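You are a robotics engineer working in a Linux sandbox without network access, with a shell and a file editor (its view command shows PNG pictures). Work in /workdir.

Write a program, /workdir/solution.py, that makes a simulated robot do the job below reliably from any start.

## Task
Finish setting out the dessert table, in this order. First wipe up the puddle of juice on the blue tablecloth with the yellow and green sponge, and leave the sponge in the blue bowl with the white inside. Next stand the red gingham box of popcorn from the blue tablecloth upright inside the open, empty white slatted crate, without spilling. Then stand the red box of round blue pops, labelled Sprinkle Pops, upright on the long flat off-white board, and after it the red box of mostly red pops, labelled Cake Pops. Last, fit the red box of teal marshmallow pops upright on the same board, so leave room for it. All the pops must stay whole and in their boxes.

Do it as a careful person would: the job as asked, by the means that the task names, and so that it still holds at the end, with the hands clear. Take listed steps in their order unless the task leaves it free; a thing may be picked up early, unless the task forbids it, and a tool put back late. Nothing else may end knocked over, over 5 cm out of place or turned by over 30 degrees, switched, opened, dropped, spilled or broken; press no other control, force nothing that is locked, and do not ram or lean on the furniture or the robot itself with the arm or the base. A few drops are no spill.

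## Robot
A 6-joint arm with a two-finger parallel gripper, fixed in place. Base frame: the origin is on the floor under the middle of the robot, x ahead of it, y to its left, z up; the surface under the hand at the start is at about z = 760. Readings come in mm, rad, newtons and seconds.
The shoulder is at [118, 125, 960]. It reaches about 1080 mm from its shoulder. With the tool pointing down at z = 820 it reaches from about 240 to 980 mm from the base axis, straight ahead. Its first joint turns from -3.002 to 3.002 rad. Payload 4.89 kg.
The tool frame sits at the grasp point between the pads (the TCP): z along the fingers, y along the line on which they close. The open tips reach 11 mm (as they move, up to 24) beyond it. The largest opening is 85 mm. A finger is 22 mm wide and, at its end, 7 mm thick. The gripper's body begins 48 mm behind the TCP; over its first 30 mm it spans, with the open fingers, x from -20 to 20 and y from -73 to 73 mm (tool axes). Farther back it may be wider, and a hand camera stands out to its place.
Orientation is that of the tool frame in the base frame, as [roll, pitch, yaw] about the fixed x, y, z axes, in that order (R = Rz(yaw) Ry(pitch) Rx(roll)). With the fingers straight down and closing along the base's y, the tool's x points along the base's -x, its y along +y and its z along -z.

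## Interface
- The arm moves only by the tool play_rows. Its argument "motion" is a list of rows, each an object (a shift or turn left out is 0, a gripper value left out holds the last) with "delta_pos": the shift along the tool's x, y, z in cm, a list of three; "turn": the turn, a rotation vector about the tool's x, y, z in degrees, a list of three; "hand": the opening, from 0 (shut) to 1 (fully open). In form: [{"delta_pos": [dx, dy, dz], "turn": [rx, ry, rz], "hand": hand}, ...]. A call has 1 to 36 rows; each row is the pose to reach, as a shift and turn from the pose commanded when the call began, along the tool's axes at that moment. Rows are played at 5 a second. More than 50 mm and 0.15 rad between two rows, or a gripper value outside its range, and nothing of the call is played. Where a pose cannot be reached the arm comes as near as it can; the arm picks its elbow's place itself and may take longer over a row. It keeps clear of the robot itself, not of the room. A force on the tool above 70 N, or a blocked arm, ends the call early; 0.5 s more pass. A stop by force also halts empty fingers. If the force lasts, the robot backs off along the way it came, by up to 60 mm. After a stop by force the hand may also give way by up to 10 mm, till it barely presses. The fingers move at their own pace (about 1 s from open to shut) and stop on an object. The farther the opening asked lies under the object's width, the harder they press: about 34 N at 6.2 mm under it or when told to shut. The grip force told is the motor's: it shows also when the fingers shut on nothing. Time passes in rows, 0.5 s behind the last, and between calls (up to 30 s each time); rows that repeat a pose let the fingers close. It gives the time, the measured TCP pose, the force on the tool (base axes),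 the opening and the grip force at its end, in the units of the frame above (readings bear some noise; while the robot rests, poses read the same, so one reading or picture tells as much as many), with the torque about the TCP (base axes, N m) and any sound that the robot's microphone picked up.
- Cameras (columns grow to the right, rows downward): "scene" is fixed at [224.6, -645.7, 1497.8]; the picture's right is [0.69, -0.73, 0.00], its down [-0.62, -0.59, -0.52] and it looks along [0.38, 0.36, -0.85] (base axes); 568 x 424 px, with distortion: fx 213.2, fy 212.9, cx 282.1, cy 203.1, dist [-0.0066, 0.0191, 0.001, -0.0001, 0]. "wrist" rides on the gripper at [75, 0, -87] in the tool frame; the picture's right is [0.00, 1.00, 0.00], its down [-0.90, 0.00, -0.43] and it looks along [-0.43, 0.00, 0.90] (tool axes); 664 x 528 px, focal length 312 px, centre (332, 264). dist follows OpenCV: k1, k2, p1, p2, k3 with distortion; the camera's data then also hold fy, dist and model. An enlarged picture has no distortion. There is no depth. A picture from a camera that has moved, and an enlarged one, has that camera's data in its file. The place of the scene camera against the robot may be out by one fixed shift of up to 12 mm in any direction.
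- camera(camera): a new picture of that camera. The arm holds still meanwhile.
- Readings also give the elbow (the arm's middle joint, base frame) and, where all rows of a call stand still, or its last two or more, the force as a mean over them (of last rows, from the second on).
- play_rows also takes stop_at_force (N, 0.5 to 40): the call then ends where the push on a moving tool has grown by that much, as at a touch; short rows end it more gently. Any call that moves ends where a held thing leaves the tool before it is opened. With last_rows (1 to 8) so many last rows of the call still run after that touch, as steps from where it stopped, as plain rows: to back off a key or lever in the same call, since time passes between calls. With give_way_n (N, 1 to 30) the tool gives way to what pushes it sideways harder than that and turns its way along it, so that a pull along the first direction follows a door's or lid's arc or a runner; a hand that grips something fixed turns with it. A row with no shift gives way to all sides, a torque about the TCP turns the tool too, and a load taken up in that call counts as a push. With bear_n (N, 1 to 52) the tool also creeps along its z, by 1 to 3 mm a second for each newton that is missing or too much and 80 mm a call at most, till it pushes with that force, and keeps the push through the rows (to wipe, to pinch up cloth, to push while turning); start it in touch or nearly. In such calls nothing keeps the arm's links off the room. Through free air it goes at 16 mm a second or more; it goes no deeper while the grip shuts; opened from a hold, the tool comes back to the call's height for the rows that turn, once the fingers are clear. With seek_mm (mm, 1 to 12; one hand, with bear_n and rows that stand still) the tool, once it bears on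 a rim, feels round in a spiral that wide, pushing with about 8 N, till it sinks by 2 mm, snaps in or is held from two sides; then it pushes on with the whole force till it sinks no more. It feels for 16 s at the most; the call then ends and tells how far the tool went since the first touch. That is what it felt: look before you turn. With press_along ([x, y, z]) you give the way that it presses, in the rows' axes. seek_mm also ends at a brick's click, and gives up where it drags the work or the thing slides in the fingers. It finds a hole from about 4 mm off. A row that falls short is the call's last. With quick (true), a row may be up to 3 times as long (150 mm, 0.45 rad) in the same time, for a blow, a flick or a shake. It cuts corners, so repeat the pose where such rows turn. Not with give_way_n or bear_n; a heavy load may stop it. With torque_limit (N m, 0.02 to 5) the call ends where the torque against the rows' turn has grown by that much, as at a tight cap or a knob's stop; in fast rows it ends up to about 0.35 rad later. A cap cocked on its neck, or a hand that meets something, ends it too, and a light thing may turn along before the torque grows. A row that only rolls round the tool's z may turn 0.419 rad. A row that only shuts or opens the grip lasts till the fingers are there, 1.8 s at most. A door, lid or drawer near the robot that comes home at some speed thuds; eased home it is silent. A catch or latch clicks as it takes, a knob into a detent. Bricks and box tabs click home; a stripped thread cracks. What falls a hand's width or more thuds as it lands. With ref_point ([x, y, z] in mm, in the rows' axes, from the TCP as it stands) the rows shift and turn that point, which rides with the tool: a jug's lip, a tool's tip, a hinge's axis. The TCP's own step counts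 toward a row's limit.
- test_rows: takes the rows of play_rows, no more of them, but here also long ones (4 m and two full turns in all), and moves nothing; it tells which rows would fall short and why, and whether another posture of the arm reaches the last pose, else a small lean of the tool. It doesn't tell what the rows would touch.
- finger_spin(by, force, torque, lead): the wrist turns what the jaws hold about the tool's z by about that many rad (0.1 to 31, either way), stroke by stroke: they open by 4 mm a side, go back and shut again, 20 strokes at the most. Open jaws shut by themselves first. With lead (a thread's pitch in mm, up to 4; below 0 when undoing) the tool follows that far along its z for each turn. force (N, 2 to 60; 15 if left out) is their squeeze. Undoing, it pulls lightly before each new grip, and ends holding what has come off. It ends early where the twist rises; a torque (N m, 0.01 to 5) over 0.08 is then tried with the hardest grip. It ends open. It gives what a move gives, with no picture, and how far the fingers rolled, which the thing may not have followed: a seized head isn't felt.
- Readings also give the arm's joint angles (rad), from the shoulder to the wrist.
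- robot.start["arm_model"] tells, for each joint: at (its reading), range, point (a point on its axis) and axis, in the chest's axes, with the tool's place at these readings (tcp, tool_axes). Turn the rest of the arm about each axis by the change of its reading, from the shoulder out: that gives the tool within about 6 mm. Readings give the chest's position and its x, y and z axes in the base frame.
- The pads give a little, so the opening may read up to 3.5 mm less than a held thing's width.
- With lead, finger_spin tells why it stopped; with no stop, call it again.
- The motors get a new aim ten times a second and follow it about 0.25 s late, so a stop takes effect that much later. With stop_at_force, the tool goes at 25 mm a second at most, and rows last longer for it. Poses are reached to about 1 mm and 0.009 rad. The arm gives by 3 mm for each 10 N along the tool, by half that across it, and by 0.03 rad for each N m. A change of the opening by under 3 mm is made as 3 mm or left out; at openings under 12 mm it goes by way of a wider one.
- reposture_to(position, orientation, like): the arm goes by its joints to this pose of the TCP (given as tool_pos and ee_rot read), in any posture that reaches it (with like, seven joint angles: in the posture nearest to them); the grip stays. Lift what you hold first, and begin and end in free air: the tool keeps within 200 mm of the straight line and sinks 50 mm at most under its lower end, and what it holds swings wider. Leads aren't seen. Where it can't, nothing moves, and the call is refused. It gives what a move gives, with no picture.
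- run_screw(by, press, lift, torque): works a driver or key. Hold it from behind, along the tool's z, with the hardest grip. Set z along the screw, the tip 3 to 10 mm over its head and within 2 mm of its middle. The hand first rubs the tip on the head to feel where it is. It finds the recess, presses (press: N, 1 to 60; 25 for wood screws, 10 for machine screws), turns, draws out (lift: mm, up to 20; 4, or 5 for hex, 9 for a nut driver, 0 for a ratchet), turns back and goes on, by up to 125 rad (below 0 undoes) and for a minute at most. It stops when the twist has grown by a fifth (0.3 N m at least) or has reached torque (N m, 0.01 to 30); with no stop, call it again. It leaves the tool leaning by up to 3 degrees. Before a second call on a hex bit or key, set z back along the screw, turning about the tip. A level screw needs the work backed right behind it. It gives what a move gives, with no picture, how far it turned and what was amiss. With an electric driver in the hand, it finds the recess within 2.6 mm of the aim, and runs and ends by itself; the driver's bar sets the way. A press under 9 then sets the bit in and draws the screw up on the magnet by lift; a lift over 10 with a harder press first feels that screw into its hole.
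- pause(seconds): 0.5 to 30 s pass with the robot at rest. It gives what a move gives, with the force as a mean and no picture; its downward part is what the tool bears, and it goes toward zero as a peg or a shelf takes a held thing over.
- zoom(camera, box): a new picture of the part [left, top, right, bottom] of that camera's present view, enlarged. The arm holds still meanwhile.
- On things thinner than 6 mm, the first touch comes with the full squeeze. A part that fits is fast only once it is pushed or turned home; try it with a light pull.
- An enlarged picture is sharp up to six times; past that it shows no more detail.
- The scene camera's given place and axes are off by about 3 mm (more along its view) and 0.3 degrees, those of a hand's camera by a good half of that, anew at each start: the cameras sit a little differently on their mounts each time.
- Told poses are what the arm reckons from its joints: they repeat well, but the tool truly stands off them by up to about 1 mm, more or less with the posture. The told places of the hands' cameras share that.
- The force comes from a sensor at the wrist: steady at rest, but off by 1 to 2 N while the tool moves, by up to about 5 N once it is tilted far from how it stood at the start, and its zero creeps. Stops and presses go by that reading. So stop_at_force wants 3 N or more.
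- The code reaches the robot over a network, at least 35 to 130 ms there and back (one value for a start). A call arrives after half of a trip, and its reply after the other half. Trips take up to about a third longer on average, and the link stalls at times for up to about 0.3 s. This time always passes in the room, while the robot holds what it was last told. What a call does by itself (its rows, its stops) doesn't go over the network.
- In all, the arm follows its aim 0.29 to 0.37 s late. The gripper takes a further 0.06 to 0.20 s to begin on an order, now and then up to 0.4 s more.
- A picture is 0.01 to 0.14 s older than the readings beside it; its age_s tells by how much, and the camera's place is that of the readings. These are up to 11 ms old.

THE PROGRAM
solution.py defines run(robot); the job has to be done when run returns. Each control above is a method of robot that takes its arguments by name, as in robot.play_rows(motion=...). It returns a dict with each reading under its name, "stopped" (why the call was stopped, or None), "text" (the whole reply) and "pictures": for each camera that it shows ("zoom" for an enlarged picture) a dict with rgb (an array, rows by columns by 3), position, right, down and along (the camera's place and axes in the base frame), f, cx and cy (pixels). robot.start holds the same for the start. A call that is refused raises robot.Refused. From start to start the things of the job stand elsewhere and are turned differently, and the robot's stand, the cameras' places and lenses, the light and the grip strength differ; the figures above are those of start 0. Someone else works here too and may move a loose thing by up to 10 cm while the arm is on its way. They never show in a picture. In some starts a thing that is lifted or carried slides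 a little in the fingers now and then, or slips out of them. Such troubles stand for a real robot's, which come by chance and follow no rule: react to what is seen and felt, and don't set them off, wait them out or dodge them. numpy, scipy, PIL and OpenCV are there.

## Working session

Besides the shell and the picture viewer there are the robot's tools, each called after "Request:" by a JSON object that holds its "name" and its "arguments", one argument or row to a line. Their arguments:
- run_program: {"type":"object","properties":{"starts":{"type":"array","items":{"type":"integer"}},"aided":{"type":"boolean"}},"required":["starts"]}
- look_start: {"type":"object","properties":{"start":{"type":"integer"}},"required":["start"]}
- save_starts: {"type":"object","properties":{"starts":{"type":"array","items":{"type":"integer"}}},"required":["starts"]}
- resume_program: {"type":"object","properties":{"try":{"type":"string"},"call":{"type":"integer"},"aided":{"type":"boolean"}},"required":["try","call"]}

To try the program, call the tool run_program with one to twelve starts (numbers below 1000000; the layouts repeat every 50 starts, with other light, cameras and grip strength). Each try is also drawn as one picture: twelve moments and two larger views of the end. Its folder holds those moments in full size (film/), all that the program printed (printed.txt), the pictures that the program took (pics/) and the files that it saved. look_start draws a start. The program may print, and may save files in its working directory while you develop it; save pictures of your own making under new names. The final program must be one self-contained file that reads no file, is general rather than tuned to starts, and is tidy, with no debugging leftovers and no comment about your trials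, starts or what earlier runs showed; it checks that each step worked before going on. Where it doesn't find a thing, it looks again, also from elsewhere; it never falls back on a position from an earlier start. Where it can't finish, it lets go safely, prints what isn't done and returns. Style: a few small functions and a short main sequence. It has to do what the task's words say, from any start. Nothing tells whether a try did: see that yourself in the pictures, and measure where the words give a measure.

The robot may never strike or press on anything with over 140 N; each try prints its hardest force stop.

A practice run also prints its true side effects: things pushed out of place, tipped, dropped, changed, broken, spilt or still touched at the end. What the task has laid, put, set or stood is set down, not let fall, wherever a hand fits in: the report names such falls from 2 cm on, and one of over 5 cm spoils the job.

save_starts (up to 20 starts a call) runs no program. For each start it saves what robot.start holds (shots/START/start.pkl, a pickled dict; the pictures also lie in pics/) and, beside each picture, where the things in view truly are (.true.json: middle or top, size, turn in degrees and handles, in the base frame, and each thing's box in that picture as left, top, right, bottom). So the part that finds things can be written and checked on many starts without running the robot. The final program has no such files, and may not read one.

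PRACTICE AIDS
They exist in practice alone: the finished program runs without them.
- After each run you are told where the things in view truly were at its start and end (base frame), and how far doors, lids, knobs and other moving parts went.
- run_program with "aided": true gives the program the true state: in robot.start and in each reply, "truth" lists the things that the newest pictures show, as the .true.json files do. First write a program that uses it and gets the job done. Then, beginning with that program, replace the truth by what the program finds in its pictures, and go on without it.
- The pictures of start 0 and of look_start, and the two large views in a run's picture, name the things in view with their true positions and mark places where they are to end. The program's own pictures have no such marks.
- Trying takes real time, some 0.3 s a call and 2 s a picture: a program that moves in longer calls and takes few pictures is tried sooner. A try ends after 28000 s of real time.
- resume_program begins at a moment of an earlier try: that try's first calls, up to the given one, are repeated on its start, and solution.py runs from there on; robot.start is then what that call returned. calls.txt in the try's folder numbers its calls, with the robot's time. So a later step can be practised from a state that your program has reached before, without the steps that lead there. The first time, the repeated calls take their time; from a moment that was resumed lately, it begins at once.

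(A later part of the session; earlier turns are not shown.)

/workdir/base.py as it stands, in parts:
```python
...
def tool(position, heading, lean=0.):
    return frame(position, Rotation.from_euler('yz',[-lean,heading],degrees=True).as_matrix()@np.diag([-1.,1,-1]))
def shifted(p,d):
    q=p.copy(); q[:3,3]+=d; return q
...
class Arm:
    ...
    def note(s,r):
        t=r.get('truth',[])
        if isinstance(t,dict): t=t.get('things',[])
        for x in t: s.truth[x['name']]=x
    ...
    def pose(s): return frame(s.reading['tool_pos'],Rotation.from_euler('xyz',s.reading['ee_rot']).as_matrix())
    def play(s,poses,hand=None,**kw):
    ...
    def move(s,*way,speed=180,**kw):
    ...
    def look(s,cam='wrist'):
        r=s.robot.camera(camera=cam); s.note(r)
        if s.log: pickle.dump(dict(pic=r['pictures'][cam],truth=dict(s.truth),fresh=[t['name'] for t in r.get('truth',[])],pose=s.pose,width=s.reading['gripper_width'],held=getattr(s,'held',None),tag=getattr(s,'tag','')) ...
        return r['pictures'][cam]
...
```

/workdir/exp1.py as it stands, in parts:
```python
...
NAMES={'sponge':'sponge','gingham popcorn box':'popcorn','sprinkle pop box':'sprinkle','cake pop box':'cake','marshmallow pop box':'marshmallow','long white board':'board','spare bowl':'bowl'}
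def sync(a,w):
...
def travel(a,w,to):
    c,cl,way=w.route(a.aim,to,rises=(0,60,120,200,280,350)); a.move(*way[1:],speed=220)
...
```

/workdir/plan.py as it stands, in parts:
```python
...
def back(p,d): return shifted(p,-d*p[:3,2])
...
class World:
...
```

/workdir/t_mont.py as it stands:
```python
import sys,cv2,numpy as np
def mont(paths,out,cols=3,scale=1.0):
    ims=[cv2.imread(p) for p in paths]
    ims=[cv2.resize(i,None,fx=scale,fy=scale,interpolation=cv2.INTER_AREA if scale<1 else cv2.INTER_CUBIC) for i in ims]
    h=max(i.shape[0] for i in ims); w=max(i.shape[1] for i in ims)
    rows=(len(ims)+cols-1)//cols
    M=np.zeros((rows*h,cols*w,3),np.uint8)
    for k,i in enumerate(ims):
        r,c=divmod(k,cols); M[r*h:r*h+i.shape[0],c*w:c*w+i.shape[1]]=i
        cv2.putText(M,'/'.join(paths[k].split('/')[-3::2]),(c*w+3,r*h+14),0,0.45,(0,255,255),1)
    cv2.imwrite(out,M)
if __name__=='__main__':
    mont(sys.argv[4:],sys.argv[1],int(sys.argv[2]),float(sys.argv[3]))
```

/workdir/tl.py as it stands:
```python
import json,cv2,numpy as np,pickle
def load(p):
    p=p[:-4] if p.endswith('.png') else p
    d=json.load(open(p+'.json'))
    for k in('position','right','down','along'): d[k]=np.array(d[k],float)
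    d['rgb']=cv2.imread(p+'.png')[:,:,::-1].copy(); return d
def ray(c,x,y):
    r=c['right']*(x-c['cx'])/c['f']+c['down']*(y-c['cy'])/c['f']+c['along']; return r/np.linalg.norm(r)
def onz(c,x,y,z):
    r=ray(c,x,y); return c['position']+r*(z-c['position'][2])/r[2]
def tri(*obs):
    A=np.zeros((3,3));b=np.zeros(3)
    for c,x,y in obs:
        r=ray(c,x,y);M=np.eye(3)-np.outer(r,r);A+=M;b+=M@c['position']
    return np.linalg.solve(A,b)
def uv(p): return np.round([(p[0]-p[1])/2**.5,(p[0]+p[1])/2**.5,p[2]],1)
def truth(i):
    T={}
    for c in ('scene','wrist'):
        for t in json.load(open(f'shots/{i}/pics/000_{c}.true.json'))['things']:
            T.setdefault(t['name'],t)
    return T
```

Request:
{"name": "run_program", "arguments": {
  "starts": [100,102,103,104,105,107,108,110],
  "aided": true
}}

```text
start 100: the program ran to its end; ended at 202 s after 110 calls; force stops 0; side effects: none; picture: runs/010_start100/film.png
truly, at the start (base frame, mm): sponge middle [208.0, -293.0, 776.0]; gingham popcorn box middle [46.0, -457.0, 842.0], turned -52.0 degrees; right popcorn crate top [577.0, -832.0, 766.0], turned -157.0 degrees; sprinkle pop box middle [615.0, -403.0, 816.0], turned -135.0 degrees; long white board middle [839.0, -517.0, 764.0], turned -135.0 degrees; cake pop box middle [707.0, -240.0, 816.0], turned -135.0 degrees; marshmallow pop box middle [403.0, -403.0, 816.0], turned -135.0 degrees; marshmallow pop middle [407.0, -378.0, 864.0], turned -135.0 degrees; marshmallow pop middle [391.0, -395.0, 865.0], turned -135.0 degrees; marshmallow pop middle [420.0, -408.0, 866.0], turned -135.0 degrees; marshmallow pop middle [404.0, -425.0, 868.0], turned -135.0 degrees; marshmallow pop middle [436.0, -392.0, 862.0],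 turned -134.0 degrees; marshmallow pop middle [425.0, -362.0, 859.0], turned -136.0 degrees; marshmallow pop middle [388.0, -440.0, 865.0], turned -136.0 degrees; marshmallow pop middle [376.0, -411.0, 859.0], turned -134.0 degrees; marshmallow pop middle [359.0, -428.0, 864.0], turned -134.0 degrees
truly, at the end (base frame, mm): sponge middle [785.0, 233.0, 784.0]; gingham popcorn box middle [577.0, -833.0, 848.0], turned 112.0 degrees; sprinkle pop box middle [756.0, -601.0, 825.0], turned 135.0 degrees; long white board middle [839.0, -518.0, 764.0], turned -135.0 degrees; cake pop box middle [921.0, -434.0, 825.0], turned 134.0 degrees; marshmallow pop box middle [838.0, -518.0, 825.0], turned 135.0 degrees; blue sprinkle cake pop middle [728.0, -605.0, 882.0], turned 134.0 degrees; blue sprinkle cake pop middle [747.0, -571.0, 873.0], turned 134.0 degrees; marshmallow pop middle [801.0, -503.0, 874.0], turned 136.0 degrees; marshmallow pop middle [813.0, -474.0, 872.0], turned 136.0 degrees; blue sprinkle cake pop middle [750.0, -628.0, 883.0], turned 134.0 degrees; wrapped sailboat biscuit middle [595.0, -645.0, 831.0], turned -168.0 degrees; wrapped lifebuoy biscuit middle [481.0, -675.0, 831.0], turned -167.0 degrees; marshmallow pop middle [817.0, -519.0, 877.0], turned 137.0 degrees; chocolate cake pop middle [769.0, -595.0, 869.0], turned 135.0 degrees; wrapped sailboat biscuit middle [594.0, -643.0, 813.0], turned -168.0 degrees
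truly, parts that move: right medium pinwheel vanes turns from 0 (shut) to 360 (open) degrees: 0 at the start, 0 to 0 on the way, 0 at the end
  hand 122.8 sprinkle [ -6.  -7. -16.] 18 z 920 68.4
  hand 129.0 sprinkle [ -9.   8. -19.] 24 z 921 68.4
  hand 130.9 sprinkle [ -7.   7. -15.] 17 z 886 68.4
  hand 151.3 cake [ 2.  1. -8.] 5 z 949 68.4
  hand 157.6 cake [ 2. -3. -8.] 4 z 950 68.4
  hand 160.0 cake [ 1. -2. -8.] 4 z 864 68.4
  hand 188.4 marshmallow [-0. -0. -4.] 2 z 1069 68.4
  hand 192.2 marshmallow [ 0.  0. -3.] 2 z 874 68.4

start 102: the program ran to its end; ended at 202 s after 109 calls; force stops 0; side effects: mallow box broken; picture: runs/010_start102/film.png
truly, at the start (base frame, mm): sponge middle [277.0, -317.0, 776.0]; spare bowl top [691.0, 128.0, 768.0], turned 140.0 degrees; gingham popcorn box middle [115.0, -542.0, 842.0], turned -148.0 degrees; sprinkle pop box middle [615.0, -403.0, 816.0], turned -135.0 degrees; long white board middle [839.0, -517.0, 764.0], turned -135.0 degrees; cake pop box middle [707.0, -240.0, 816.0], turned -135.0 degrees; marshmallow pop box middle [403.0, -403.0, 816.0], turned -135.0 degrees; serving bowl middle [691.0, 128.0, 810.0], turned 140.0 degrees; red cake pop middle [730.0, -197.0, 861.0], turned -136.0 degrees; red cake pop middle [700.0, -227.0, 855.0], turned -135.0 degrees; red cake pop middle [747.0, -224.0, 862.0], turned -134.0 degrees
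truly, at the end (base frame, mm): sponge middle [691.0, 129.0, 784.0]; spare bowl top [691.0, 128.0, 768.0], turned 140.0 degrees; gingham popcorn box middle [578.0, -833.0, 848.0], turned -67.0 degrees; sprinkle pop box middle [757.0, -601.0, 825.0], turned 135.0 degrees; long white board middle [839.0, -517.0, 764.0], turned -135.0 degrees; cake pop box middle [923.0, -435.0, 825.0], turned 135.0 degrees; marshmallow pop box middle [840.0, -519.0, 825.0], turned 135.0 degrees; blue sprinkle cake pop middle [729.0, -604.0, 882.0], turned 134.0 degrees; blue sprinkle cake pop middle [746.0, -572.0, 873.0], turned 135.0 degrees; marshmallow pop middle [804.0, -503.0, 874.0], turned 136.0 degrees; marshmallow pop middle [814.0, -475.0, 873.0], turned 136.0 degrees; blue sprinkle cake pop middle [751.0, -627.0, 883.0], turned 135.0 degrees; wrapped sailboat biscuit middle [595.0, -645.0, 831.0], turned -168.0 degrees; wrapped lifebuoy biscuit middle [481.0, -675.0, 831.0], turned -167.0 degrees; marshmallow pop middle [819.0, -519.0, 877.0], turned 136.0 degrees; chocolate cake pop middle [770.0, -595.0, 869.0], turned 135.0 degrees
truly, parts that move: right medium pinwheel vanes turns from 0 (shut) to 360 (open) degrees: 0 at the start, 0 to 0 on the way, 0 at the end

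start 103: the program ran to its end; ended at 84 s after 48 calls; force stops 0; side effects: none; picture: runs/010_start103/film.png
truly, at the start (base frame, mm): sponge middle [385.0, -204.0, 776.0]; spare bowl top [699.0, 116.0, 768.0], turned 44.0 degrees; gingham popcorn box middle [211.0, -300.0, 842.0], turned -38.0 degrees; sprinkle pop box middle [651.0, -368.0, 816.0], turned -135.0 degrees; long white board middle [874.0, -482.0, 764.0], turned -135.0 degrees; cake pop box middle [743.0, -205.0, 816.0], turned -135.0 degrees; marshmallow pop box middle [438.0, -368.0, 816.0], turned -135.0 degrees; red cake pop middle [736.0, -192.0, 855.0], turned -135.0 degrees; red cake pop middle [765.0, -162.0, 861.0], turned -136.0 degrees; blue sprinkle cake pop middle [732.0, -239.0, 863.0], turned -136.0 degrees; red cake pop middle [757.0, -214.0, 864.0], turned -135.0 degrees; red cake pop middle [782.0, -188.0, 862.0], turned -134.0 degrees; marshmallow pop middle [460.0, -327.0, 859.0], turned -136.0 degrees; marshmallow pop middle [443.0, -343.0, 864.0], turned -135.0 degrees; marshmallow pop middle [471.0, -356.0, 862.0], turned -134.0 degrees; chocolate cake pop middle [644.0, -354.0, 860.0], turned -135.0 degrees
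truly, at the end (base frame, mm): sponge middle [699.0, 116.0, 784.0]; spare bowl top [699.0, 116.0, 768.0], turned 44.0 degrees; gingham popcorn box middle [215.0, -301.0, 842.0], turned -38.0 degrees; sprinkle pop box middle [651.0, -368.0, 816.0], turned -135.0 degrees; long white board middle [874.0, -482.0, 764.0], turned -135.0 degrees; cake pop box middle [743.0, -205.0, 816.0], turned -135.0 degrees; marshmallow pop box middle [438.0, -368.0, 816.0], turned -135.0 degrees; marshmallow pop middle [394.0, -392.0, 864.0], turned -134.0 degrees; marshmallow pop middle [411.0, -375.0, 859.0], turned -134.0 degrees; marshmallow pop middle [426.0, -359.0, 865.0], turned -135.0 degrees; marshmallow pop middle [423.0, -405.0, 865.0], turned -136.0 degrees; marshmallow pop middle [443.0, -343.0, 864.0], turned -135.0 degrees; marshmallow pop middle [439.0, -389.0, 868.0], turned -135.0 degrees; marshmallow pop middle [455.0, -373.0, 866.0], turned -135.0 degrees; marshmallow pop middle [460.0, -327.0, 859.0], turned -136.0 degrees; marshmallow pop middle [471.0, -356.0, 862.0], turned -134.0 degrees
truly, parts that move: right medium pinwheel vanes turns from 0 (shut) to 360 (open) degrees: 0 at the start, 0 to 0 on the way, 0 at the end
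STOP 83.7 [221.0, -307.9, 993.9] 19.6 stopped in row 6: the held thing left the tool; the commanded pose is now the measured one 
  hand 83.7 popcorn [  4.  -1. -92.] 0 z 994 19.6

start 104: the program ran to its end; ended at 183 s after 108 calls; force stops 0; side effects: mallow pop was pushed out of place; mallow pop was dropped, not set down; picture: runs/010_start104/film.png
truly, at the start (base frame, mm): sponge middle [415.0, -238.0, 776.0]; spare bowl top [721.0, 28.0, 768.0], turned -135.0 degrees; gingham popcorn box middle [290.0, -342.0, 842.0], turned -123.0 degrees; sprinkle pop box middle [651.0, -438.0, 816.0], turned -135.0 degrees; long white board middle [874.0, -553.0, 764.0], turned -135.0 degrees; cake pop box middle [743.0, -276.0, 816.0], turned -135.0 degrees; marshmallow pop box middle [439.0, -438.0, 816.0], turned -135.0 degrees; marshmallow pop middle [460.0, -397.0, 859.0], turned -136.0 degrees; marshmallow pop middle [443.0, -414.0, 864.0], turned -135.0 degrees; marshmallow pop middle [472.0, -427.0, 862.0], turned -134.0 degrees; marshmallow pop middle [455.0, -444.0, 866.0], turned -135.0 degrees; marshmallow pop middle [426.0, -430.0, 865.0], turned -135.0 degrees; marshmallow pop middle [439.0, -460.0, 868.0], turned -135.0 degrees; blue sprinkle cake pop middle [621.0, -448.0, 864.0], turned -134.0 degrees; marshmallow pop middle [411.0, -446.0, 859.0], turned -134.0 degrees; chocolate cake pop middle [644.0, -425.0, 860.0], turned -135.0 degrees
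truly, at the end (base frame, mm): sponge middle [721.0, 29.0, 784.0]; spare bowl top [721.0, 28.0, 768.0], turned -135.0 degrees; gingham popcorn box middle [613.0, -870.0, 848.0], turned -67.0 degrees; sprinkle pop box middle [791.0, -637.0, 825.0], turned 135.0 degrees; long white board middle [874.0, -553.0, 764.0], turned -135.0 degrees; cake pop box middle [958.0, -471.0, 825.0], turned 136.0 degrees; marshmallow pop box middle [843.0, -526.0, 825.0], turned 139.0 degrees; marshmallow pop middle [805.0, -514.0, 874.0], turned 144.0 degrees; marshmallow pop middle [562.0, -494.0, 774.0], turned 51.0 degrees; blue sprinkle cake pop middle [763.0, -641.0, 882.0], turned 135.0 degrees; marshmallow pop middle [822.0, -528.0, 877.0], turned 145.0 degrees; blue sprinkle cake pop middle [782.0, -607.0, 873.0], turned 136.0 degrees; marshmallow pop middle [832.0, -500.0, 868.0], turned 137.0 degrees; wrapped lifebuoy biscuit middle [517.0, -710.0, 831.0], turned -167.0 degrees; wrapped sailboat biscuit middle [631.0, -680.0, 831.0], turned -168.0 degrees; striped menu card middle [370.0, -659.0, 799.0], turned -166.0 degrees
truly, parts that move: right medium pinwheel vanes turns from 0 (shut) to 360 (open) degrees: 0 at the start, 0 to 0 on the way, 0 at the end; right large pinwheel vanes turns from 0 (shut) to 360 (open) degrees: -0 at the start, -0 to -0 on the way, -0 at the end
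  hand 141.1 cake [ 2. -0. -7.] 4 z 949 68.8
  hand 143.5 cake [ 2. -0. -8.] 4 z 864 68.8
  hand 164.8 marshmallow [ -7.  -7. -16.] 17 z 1070 65.7
  hand 171.0 marshmallow [-10.  10. -18.] 25 z 1072 65.7
  hand 174.7 marshmallow [-10.  11. -18.] 23 z 893 66.0
MOVED 179.9 after marshmallow marshmallow [-31.  27.   0.] 4

start 105: the program ran to its end; ended at 203 s after 111 calls; force stops 0; side effects: none; picture: runs/010_start105/film.png
truly, at the start (base frame, mm): sponge middle [262.0, -352.0, 776.0]; spare bowl top [648.0, 88.0, 768.0], turned -45.0 degrees; gingham popcorn box middle [108.0, -439.0, 842.0], turned -60.0 degrees; sprinkle pop box middle [651.0, -368.0, 816.0], turned -135.0 degrees; long white board middle [874.0, -482.0, 764.0], turned -135.0 degrees; cake pop box middle [743.0, -205.0, 816.0], turned -135.0 degrees; marshmallow pop box middle [438.0, -368.0, 816.0], turned -135.0 degrees; serving bowl middle [648.0, 88.0, 810.0], turned -45.0 degrees; marshmallow pop middle [460.0, -327.0, 859.0], turned -136.0 degrees; red cake pop middle [736.0, -192.0, 855.0], turned -135.0 degrees; red cake pop middle [765.0, -162.0, 861.0], turned -136.0 degrees; marshmallow pop middle [443.0, -343.0, 864.0], turned -135.0 degrees; blue sprinkle cake pop middle [732.0, -239.0, 863.0], turned -136.0 degrees; red cake pop middle [757.0, -214.0, 864.0], turned -135.0 degrees; marshmallow pop middle [471.0, -356.0, 862.0], turned -134.0 degrees; red cake pop middle [782.0, -188.0, 862.0], turned -134.0 degrees
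truly, at the end (base frame, mm): sponge middle [648.0, 88.0, 784.0]; spare bowl top [648.0, 88.0, 768.0], turned -45.0 degrees; gingham popcorn box middle [611.0, -800.0, 848.0], turned 112.0 degrees; sprinkle pop box middle [791.0, -568.0, 825.0], turned 135.0 degrees; long white board middle [874.0, -482.0, 764.0], turned -135.0 degrees; cake pop box middle [959.0, -401.0, 825.0], turned 135.0 degrees; marshmallow pop box middle [875.0, -485.0, 825.0], turned 135.0 degrees; blue sprinkle cake pop middle [763.0, -572.0, 882.0], turned 134.0 degrees; wrapped lifebuoy biscuit middle [517.0, -639.0, 831.0], turned -167.0 degrees; blue sprinkle cake pop middle [781.0, -538.0, 873.0], turned 135.0 degrees; wrapped sailboat biscuit middle [631.0, -609.0, 831.0], turned -168.0 degrees; wrapped sailboat biscuit middle [516.0, -638.0, 813.0], turned -165.0 degrees; striped menu card middle [370.0, -588.0, 799.0], turned -166.0 degrees; wrapped whale biscuit middle [403.0, -664.0, 831.0], turned -164.0 degrees; wrapped sailboat biscuit middle [630.0, -608.0, 813.0], turned -168.0 degrees; blue sprinkle cake pop middle [785.0, -594.0, 883.0], turned 135.0 degrees
truly, parts that move: right medium pinwheel vanes turns from 0 (shut) to 360 (open) degrees: 0 at the start, 0 to 0 on the way, 0 at the end

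start 107: the program ran to its end; ended at 192 s after 109 calls; force stops 0; side effects: none; picture: runs/010_start107/film.png
truly, at the start (base frame, mm): sponge middle [269.0, -288.0, 776.0]; spare bowl top [721.0, 28.0, 768.0], turned -135.0 degrees; gingham popcorn box middle [79.0, -472.0, 842.0], turned 12.0 degrees; right popcorn crate top [612.0, -868.0, 766.0], turned -157.0 degrees; sprinkle pop box middle [651.0, -438.0, 816.0], turned -135.0 degrees; long white board middle [874.0, -553.0, 764.0], turned -135.0 degrees; cake pop box middle [743.0, -276.0, 816.0], turned -135.0 degrees; marshmallow pop box middle [439.0, -438.0, 816.0], turned -135.0 degrees; marshmallow pop middle [394.0, -463.0, 864.0], turned -134.0 degrees; marshmallow pop middle [423.0, -475.0, 865.0], turned -136.0 degrees; marshmallow pop middle [411.0, -446.0, 859.0], turned -134.0 degrees; marshmallow pop middle [439.0, -460.0, 868.0], turned -135.0 degrees; marshmallow pop middle [426.0, -430.0, 865.0], turned -135.0 degrees; wrapped lifebuoy biscuit middle [288.0, -764.0, 831.0], turned -164.0 degrees; marshmallow pop middle [455.0, -444.0, 866.0], turned -135.0 degrees; marshmallow pop middle [443.0, -414.0, 864.0], turned -135.0 degrees
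truly, at the end (base frame, mm): sponge middle [722.0, 28.0, 784.0]; gingham popcorn box middle [531.0, -907.0, 848.0], turned 113.0 degrees; right popcorn crate top [612.0, -868.0, 766.0], turned -157.0 degrees; sprinkle pop box middle [791.0, -637.0, 825.0], turned 135.0 degrees; long white board middle [874.0, -553.0, 764.0], turned -135.0 degrees; cake pop box middle [959.0, -471.0, 825.0], turned 135.0 degrees; marshmallow pop box middle [874.0, -555.0, 825.0], turned 135.0 degrees; blue sprinkle cake pop middle [762.0, -641.0, 882.0], turned 135.0 degrees; blue sprinkle cake pop middle [781.0, -607.0, 873.0], turned 136.0 degrees; marshmallow pop middle [837.0, -539.0, 874.0], turned 137.0 degrees; wrapped lifebuoy biscuit middle [517.0, -710.0, 831.0], turned -167.0 degrees; marshmallow pop middle [849.0, -510.0, 873.0], turned 136.0 degrees; wrapped sailboat biscuit middle [631.0, -680.0, 831.0], turned -168.0 degrees; striped menu card middle [370.0, -659.0, 799.0], turned -166.0 degrees; wrapped sailboat biscuit middle [516.0, -709.0, 813.0], turned -165.0 degrees; blue sprinkle cake pop middle [785.0, -663.0, 883.0], turned 136.0 degrees
truly, parts that move: right medium pinwheel vanes turns from 0 (shut) to 360 (open) degrees: 0 at the start, 0 to 0 on the way, 0 at the end
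  hand 87.9 popcorn [ 1. -3. -3.] 2 z 1061 62.3
  hand 91.0 popcorn [ 1. -3. -3.] 2 z 924 61.9

start 108: the program ran to its end; ended at 188 s after 109 calls; force stops 0; side effects: red pop box broken; sprinkle pop box broken; picture: runs/010_start108/film.png
truly, at the start (base frame, mm): sponge middle [272.0, -265.0, 776.0]; spare bowl top [583.0, -3.0, 768.0], turned -135.0 degrees; gingham popcorn box middle [28.0, -471.0, 842.0], turned -130.0 degrees; right popcorn crate top [541.0, -868.0, 766.0], turned -157.0 degrees; sprinkle pop box middle [580.0, -438.0, 816.0], turned -135.0 degrees; long white board middle [803.0, -553.0, 764.0], turned -135.0 degrees; cake pop box middle [672.0, -276.0, 816.0], turned -135.0 degrees; marshmallow pop box middle [368.0, -438.0, 816.0], turned -135.0 degrees; marshmallow pop middle [323.0, -463.0, 864.0], turned -134.0 degrees; marshmallow pop middle [352.0, -475.0, 865.0], turned -136.0 degrees; marshmallow pop middle [341.0, -446.0, 859.0], turned -134.0 degrees; marshmallow pop middle [369.0, -460.0, 868.0], turned -135.0 degrees; marshmallow pop middle [356.0, -430.0, 865.0], turned -135.0 degrees; marshmallow pop middle [384.0, -444.0, 866.0], turned -135.0 degrees; marshmallow pop middle [372.0, -414.0, 864.0], turned -135.0 degrees; marshmallow pop middle [401.0, -427.0, 862.0], turned -134.0 degrees
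truly, at the end (base frame, mm): gingham popcorn box middle [544.0, -872.0, 848.0], turned -67.0 degrees; sprinkle pop box middle [718.0, -636.0, 825.0], turned 135.0 degrees; long white board middle [803.0, -553.0, 764.0], turned -135.0 degrees; cake pop box middle [889.0, -472.0, 825.0], turned 135.0 degrees; marshmallow pop box middle [804.0, -554.0, 825.0], turned 135.0 degrees; blue sprinkle cake pop middle [691.0, -638.0, 882.0], turned 135.0 degrees; blue sprinkle cake pop middle [707.0, -607.0, 873.0], turned 132.0 degrees; marshmallow pop middle [768.0, -539.0, 874.0], turned 136.0 degrees; marshmallow pop middle [778.0, -511.0, 873.0], turned 136.0 degrees; marshmallow pop middle [783.0, -555.0, 877.0], turned 138.0 degrees; blue sprinkle cake pop middle [713.0, -660.0, 883.0], turned 136.0 degrees; marshmallow pop middle [795.0, -528.0, 868.0], turned 136.0 degrees; chocolate cake pop middle [730.0, -630.0, 869.0], turned 134.0 degrees; wrapped sailboat biscuit middle [560.0, -680.0, 831.0], turned -168.0 degrees; marshmallow pop middle [799.0, -570.0, 875.0], turned 135.0 degrees; marshmallow pop middle [811.0, -543.0, 874.0], turned 135.0 degrees
truly, parts that move: right medium pinwheel vanes turns from 0 (shut) to 360 (open) degrees: 0 at the start, 0 to 0 on the way, 0 at the end
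  hand 81.0 popcorn [ -3.  -4. -10.] 3 z 1061 57.4
  hand 87.3 popcorn [  2.  -4. -11.] 2 z 1060 57.4
  hand 90.3 popcorn [  2.  -5. -10.] 3 z 923 57.4
  hand 115.5 sprinkle [ 0.  0. -5.] 4 z 920 60.8
  hand 117.2 sprinkle [-0.  0. -5.] 4 z 874 60.8

start 110: the program ran to its end; ended at 182 s after 108 calls; force stops 0; side effects: none; picture: runs/010_start110/film.png
truly, at the start (base frame, mm): sponge middle [330.0, -153.0, 776.0]; spare bowl top [686.0, 64.0, 768.0], turned -135.0 degrees; gingham popcorn box middle [172.0, -422.0, 842.0], turned -141.0 degrees; sprinkle pop box middle [615.0, -403.0, 816.0], turned -135.0 degrees; long white board middle [839.0, -517.0, 764.0], turned -135.0 degrees; cake pop box middle [707.0, -240.0, 816.0], turned -135.0 degrees; marshmallow pop box middle [403.0, -403.0, 816.0], turned -135.0 degrees; red cake pop middle [730.0, -197.0, 861.0], turned -136.0 degrees; red cake pop middle [700.0, -227.0, 855.0], turned -135.0 degrees; red cake pop middle [722.0, -249.0, 864.0], turned -135.0 degrees; blue sprinkle cake pop middle [697.0, -274.0, 863.0], turned -136.0 degrees; red cake pop middle [747.0, -224.0, 862.0], turned -134.0 degrees; serving bowl middle [686.0, 64.0, 810.0], turned -135.0 degrees; marshmallow pop middle [425.0, -362.0, 859.0], turned -136.0 degrees; chocolate cake pop middle [609.0, -389.0, 860.0], turned -135.0 degrees; blue sprinkle cake pop middle [663.0, -388.0, 875.0], turned -134.0 degrees
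truly, at the end (base frame, mm): sponge middle [686.0, 63.0, 784.0]; gingham popcorn box middle [578.0, -834.0, 848.0], turned -68.0 degrees; sprinkle pop box middle [756.0, -601.0, 825.0], turned 135.0 degrees; long white board middle [839.0, -517.0, 764.0], turned -135.0 degrees; cake pop box middle [921.0, -433.0, 825.0], turned 135.0 degrees; marshmallow pop box middle [839.0, -518.0, 825.0], turned 135.0 degrees; blue sprinkle cake pop middle [727.0, -605.0, 882.0], turned 135.0 degrees; blue sprinkle cake pop middle [746.0, -571.0, 873.0], turned 136.0 degrees; marshmallow pop middle [803.0, -503.0, 874.0], turned 135.0 degrees; marshmallow pop middle [815.0, -474.0, 873.0], turned 136.0 degrees; blue sprinkle cake pop middle [750.0, -628.0, 883.0], turned 136.0 degrees; wrapped sailboat biscuit middle [595.0, -645.0, 831.0], turned -168.0 degrees; wrapped lifebuoy biscuit middle [481.0, -675.0, 831.0], turned -167.0 degrees; marshmallow pop middle [818.0, -519.0, 877.0], turned 136.0 degrees; chocolate cake pop middle [770.0, -595.0, 869.0], turned 135.0 degrees; wrapped sailboat biscuit middle [594.0, -643.0, 813.0], turned -168.0 degrees
truly, parts that move: right medium pinwheel vanes turns from 0 (shut) to 360 (open) degrees: 0 at the start, 0 to 0 on the way, 0 at the end
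  hand 132.7 cake [ 2.  1. -8.] 3 z 949 68.4
  hand 138.9 cake [ 2. -2. -8.] 3 z 951 68.4
  hand 141.2 cake [ 1. -2. -8.] 3 z 864 68.4
```

```bash
cd /workdir; ls runs/010_start100 | head -50 | tr '\n' ' '; for s in 100 102 103 104 105 107 108 110; do echo; echo -n "$s: "; python3 - <<E
import re
last=None
for l in open('runs/010_start$s/log.txt'):
    m=re.search(r'^t(\S+).* F \[(.*?)\].* w (\S+) (\S+)',l); w=float(m[3])
    if w<80: print(f'{w}/{m[4]}',end=' ') if w!=last else None
    elif last and last<80: print('|',end=' ')
    last=w
E
done; echo; tail -6 runs/010_start103/log.txt | cut -c1-200
```

```text
calls.txt d000.pkl d001.pkl d002.pkl d003.pkl d004.pkl d005.pkl d006.pkl d007.pkl d008.pkl d009.pkl d010.pkl d011.pkl d012.pkl d013.pkl d014.pkl d015.pkl d016.pkl d017.pkl d018.pkl d019.pkl d020.pkl d021.pkl d022.pkl d023.pkl d024.pkl d025.pkl d026.pkl d027.pkl d028.pkl d029.pkl d030.pkl d031.pkl d032.pkl d033.pkl d034.pkl d035.pkl d036.pkl d037.pkl d038.pkl d039.pkl d040.pkl d041.pkl d042.pkl d043.pkl d044.pkl film film.png log.txt pics 
100: 43.2/9.0 42.1/6.8 42.4/7.2 42.9/8.4 42.1/6.3 42.4/7.2 | 70.5/16.2 69.9/15.7 67.6/16.1 67.1/15.9 | 68.4/19.4 | 75.1/17.6 68.4/18.5 | 68.4/19.3 | 
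102: 42.2/8.7 41.9/6.5 42.2/8.0 41.9/7.0 | 60.4/40.1 60.1/37.7 59.7/36.3 59.1/35.2 | 64.7/34.9 64.4/34.2 64.7/35.0 | 73.6/39.1 73.3/37.0 | 63.4/36.8 | 
103: 42.7/8.6 42.0/6.7 42.3/7.6 42.7/8.8 42.0/6.6 42.3/7.6 | 61.2/27.1 19.6/1.0 
104: 42.5/9.3 41.5/7.0 41.9/7.6 42.5/8.8 41.5/7.3 41.9/8.1 | 69.8/25.4 69.1/23.8 68.8/22.7 68.5/21.8 | 67.9/27.7 | 74.4/25.7 68.8/25.8 | 67.3/26.5 65.7/29.1 66.0/29.2 64.8/28.0 | 
105: 42.8/8.8 42.0/7.0 42.4/7.3 42.8/8.2 42.0/6.4 42.4/7.5 | 61.6/28.9 61.2/27.7 60.8/26.2 | 67.2/27.4 | 73.2/27.1 72.8/26.3 | 68.0/28.6 | 
107: 42.0/8.8 41.2/6.6 41.6/8.0 42.0/9.1 41.2/6.8 41.6/7.6 | 65.2/29.6 62.9/28.6 62.3/27.8 61.9/27.0 | 67.6/31.5 | 73.5/31.9 73.2/30.1 | 66.9/30.4 | 
108: 41.4/8.7 41.0/6.7 41.4/8.6 41.0/7.4 | 66.1/35.8 57.4/35.1 | 60.8/33.8 | 68.4/33.7 66.5/33.1 | 64.2/33.0 | 
110: 43.5/8.6 42.3/6.6 43.2/7.5 43.5/8.0 42.3/6.3 42.9/7.3 | 62.9/18.9 62.3/18.0 62.1/17.8 | 68.4/19.9 | 75.1/17.7 68.4/19.9 | 68.4/19.2 | 
t69.6 to [ 535. -216. 1006.] err [-0.8  0.1  0.2] [-0.003  0.     0.003] F [0.7, -0.1, 0.1] T [0.05, 0.09, -0.05] w 85.0 0.1 None {}
t74.6 to [ 261. -339. 1011.] err [-0.  -0.1  0.5] [ 0.    -0.004  0.002] F [1.8, -0.4, -0.1] T [0.07, 0.23, 0.05] w 85.0 0.1 None {}
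t76.3 to [ 240. -322.  952.] err [ 0.3  0.3 -0. ] [ 0.    -0.004  0.002] F [0.9, -0.3, 0.2] T [0.03, 0.09, 0.01] w 85.0 0.0 None {}
t79.5 to [ 221. -308.  902.] err [ 0.3 -0.6  0.6] [-0.001  0.003 -0.003] F [1.1, 0.0, 0.1] T [0.0, 0.11, 0.04] w 85.0 0.0 None {}
t81.8 to [ 222. -309.  903.] err [ 0.3 -0.2  0.3] [-0.001  0.002 -0.   ] F [1.0, -0.1, 3.7] T [0.08, 0.14, 0.0] w 61.2 27.1 None {}
t83.7 to [ 221. -308. 1062.] err [ -0.2   0.1 -68.1] [-0.002  0.005 -0.   ] F [1.2, -0.3, -0.7] T [0.06, 0.19, 0.04] w 19.6 1.0 stopped in row 6: the held thing left the tool; the commanded pose is no
```

```bash
cd /workdir; P=runs/010_start104/pics; Q=runs/010_start100/pics; python3 t_mont.py v/a.png 4 0.7 $(ls $P/*wrist.png | tail -7) runs/010_start104/film/$(ls runs/010_start104/film | sed -n 11p) $(ls $Q/*wrist.png | tail -20 | head -4); ls runs/010_start104/film; tail -9 runs/010_start104/log.txt | cut -c1-150
```

```text
00_0s.png
01_6s.png
02_24s.png
03_37s.png
04_49s.png
05_67s.png
06_83s.png
07_105s.png
08_121s.png
09_141s.png
10_171s.png
11_183s.png
t159.4 to [ 414. -463.  850.] err [-0.6  0.5 -0.1] [ 0.003 -0.    -0.001] F [-3.3, -0.1, -1.2] T [0.13, -0.25, -0.36] w 85.2 0.1 None {}
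t161.5 to [ 413. -463.  850.] err [-0.3 -0.4  0.3] [-0.001  0.005  0.001] F [-3.3, -0.3, -0.7] T [0.05, -0.15, -0.39] w 67.3 26.5 None {}
t164.8 to [ 414. -463. 1070.] err [ 0.2 -0.3 -0.4] [-0.002  0.002  0.004] F [-2.9, 0.0, -3.4] T [0.06, -0.15, -0.37] w 65.7 29.1 None {}
t171.0 to [ 849. -528. 1070.] err [-0.3  0.6  1.5] [-0.007 -0.003  0.005] F [-0.2, 0.9, -5.4] T [-0.31, -0.19, -0.13] w 65.7 28.8 None {}
t174.7 to [ 849. -528.  874.] err [-2.6  1.1 18.7] [ 0.005 -0.035  0.001] F [-6.9, 6.9, 24.4] T [-0.47, -0.49, -0.12] w 66.0 29.2 None {}
t176.2 to [ 849. -528.  849.] err [-1.9  1.  40.8] [ 0.005 -0.043  0.   ] F [-0.4, 0.9, -6.0] T [-0.34, -0.25, -0.11] w 64.8 28.0 stopped in row 4: th
t177.4 to [ 847. -527.  890.] err [0.1 0.3 0.9] [ 0.001 -0.001 -0.   ] F [-1.0, 1.3, -3.0] T [-0.41, -0.26, -0.12] w 85.2 0.5 None {}
t179.9 to [ 780. -459.  921.] err [ 0.3 -0.5  0.3] [-0.001  0.001  0.   ] F [0.1, 0.4, -3.1] T [-0.35, -0.23, -0.09] w 85.2 0.0 None {}
t183.2 to [ 484. -424. 1150.] err [-0.3  0.7  0.6] [-0.001 -0.    -0.002] F [0.5, -0.2, -0.4] T [0.03, 0.08, 0.0] w 85.2 0.0 None {'heard': 'thud'}
```

View /workdir/v/a.png

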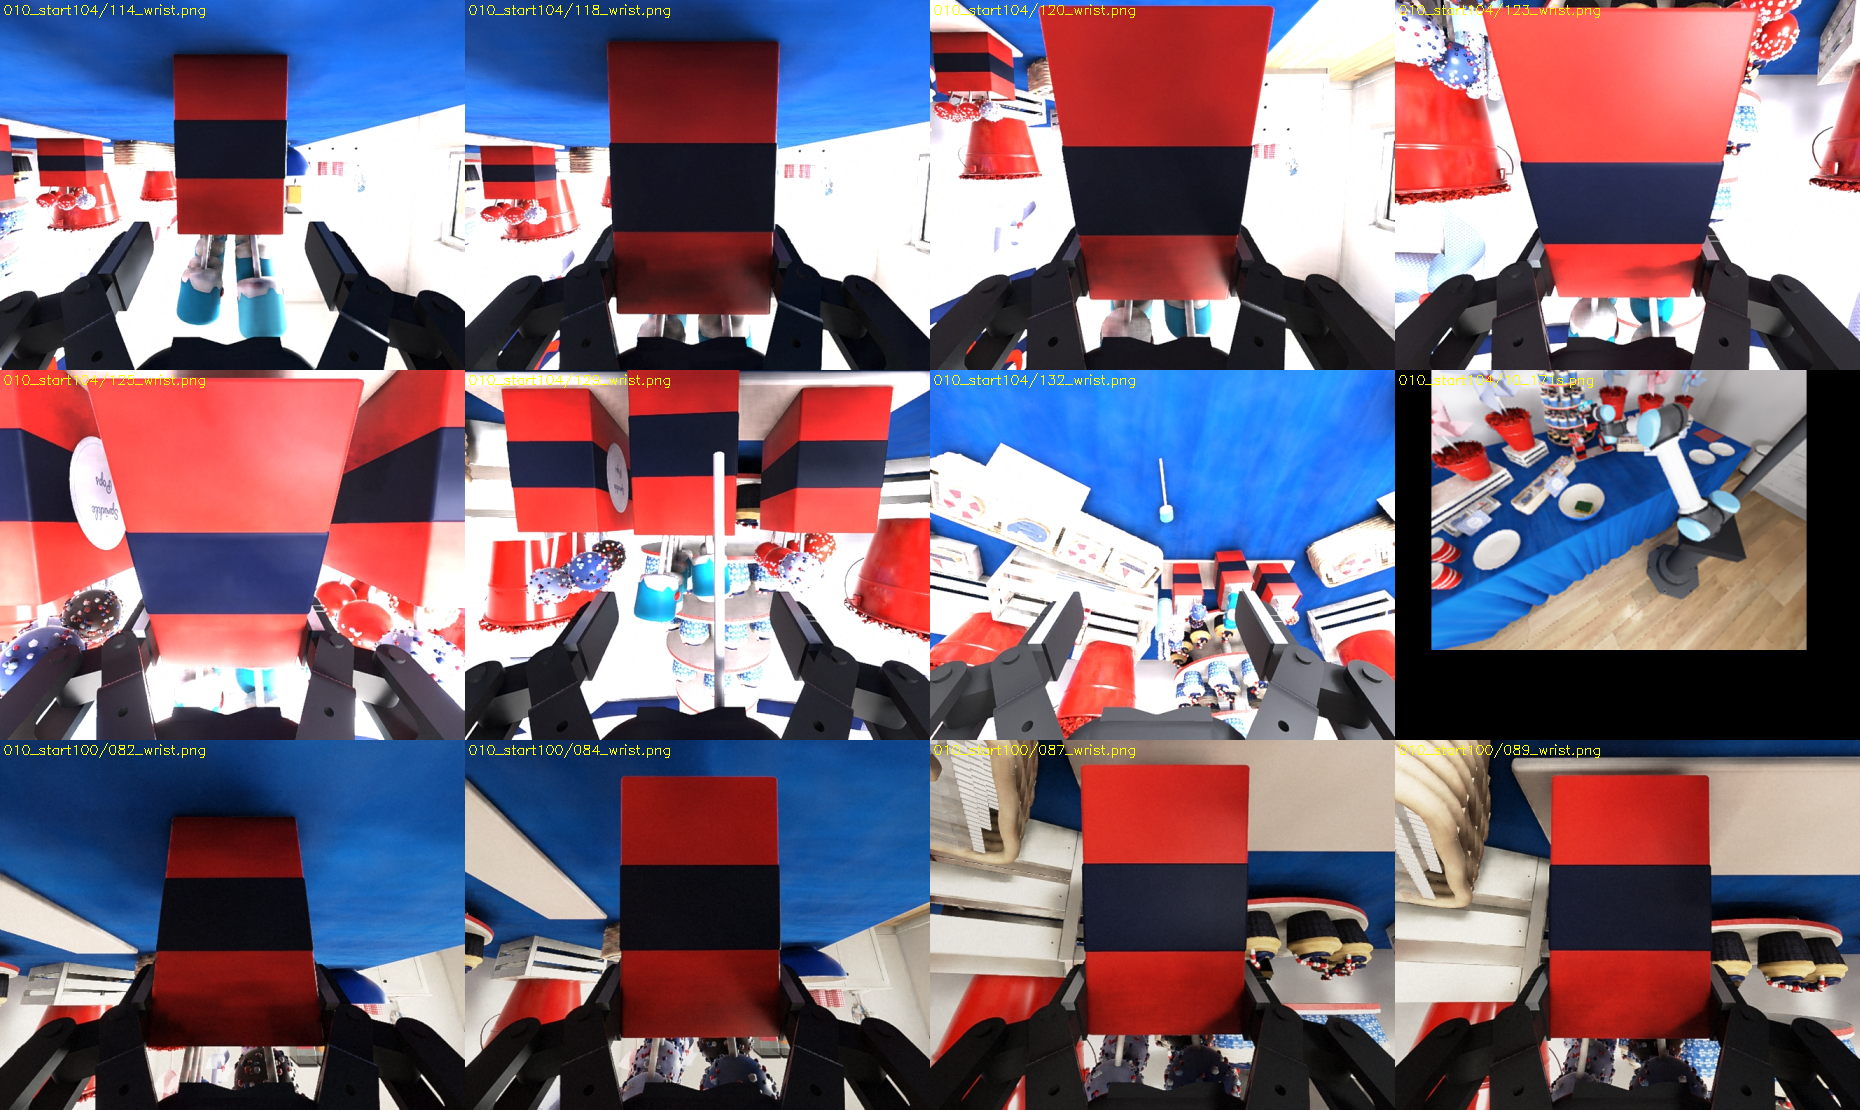

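```bash
cd /workdir; python3 - <<'E'
s=open('exp1.py').read()
s=s[:s.index('def run')]+'''
def state(a,m,G):
    n=[k for k in NAMES if NAMES[k]==m][0]; a.note(a.reading); t=a.truth[n]
    e=a.pose@np.linalg.inv(G)@[0,0,KINDS[m].size[2]/2,1]
    return f"{np.round(t['centre']-e[:3]).astype(int).tolist()}/{t.get('tilt')}"
def run(robot):
    a=Arm(robot,True); a.held=None; a.tag=''; w=World(Kin(robot.start)); a.look('scene'); sync(a,w)
    a.play([a.aim],hand=0); print('shut',a.reading['gripper_width'],a.reading['gripper_force']); a.play([a.aim],hand=85)
    for n,lean,depth,height in (('sprinkle',50,21,97),('marshmallow',70,21,96)):
        G=tool((depth-KINDS[n].size[0]/2,0,height),0,lean); g=w.things[n]@G
        travel(a,w,back(g,120)); a.look(); a.move(back(g,50)); a.move(g,speed=50)
        out=[]
        for ask in (69.5,68.5,67.5,66.5):
            a.play([a.aim],hand=76); a.play([a.aim],hand=ask); r=a.reading; a.play([a.aim]*3); out.append((ask,r['gripper_width'],r['gripper_force'],a.reading['gripper_force']))
        print(n,out,a.reading['ft_force'],a.reading['torque'])
        out=[]
        for k in range(12):
            a.move(shifted(a.aim,[0,0,10]),speed=50); out.append(state(a,n,G))
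        print(' '.join(out),a.reading['ft_force'],a.reading['torque']); out=[]
        for k in range(8):
            a.move(shifted(a.aim,np.array([-20,20,0])*(1 if k<4 else -1)),speed=100); out.append(state(a,n,G))
        print(' '.join(out)); a.look()
        a.move(shifted(g,[0,0,35])); a.move(g,speed=15,stop_at_force=15); print(state(a,n,G),a.reading['ft_force'],a.aim[2,3]-g[2,3]); a.play([a.aim],hand=85); a.move(back(a.aim,120)); a.look(); sync(a,w)
'''
open('solution.py','w').write(s)
E
```

```text
(no output)
```

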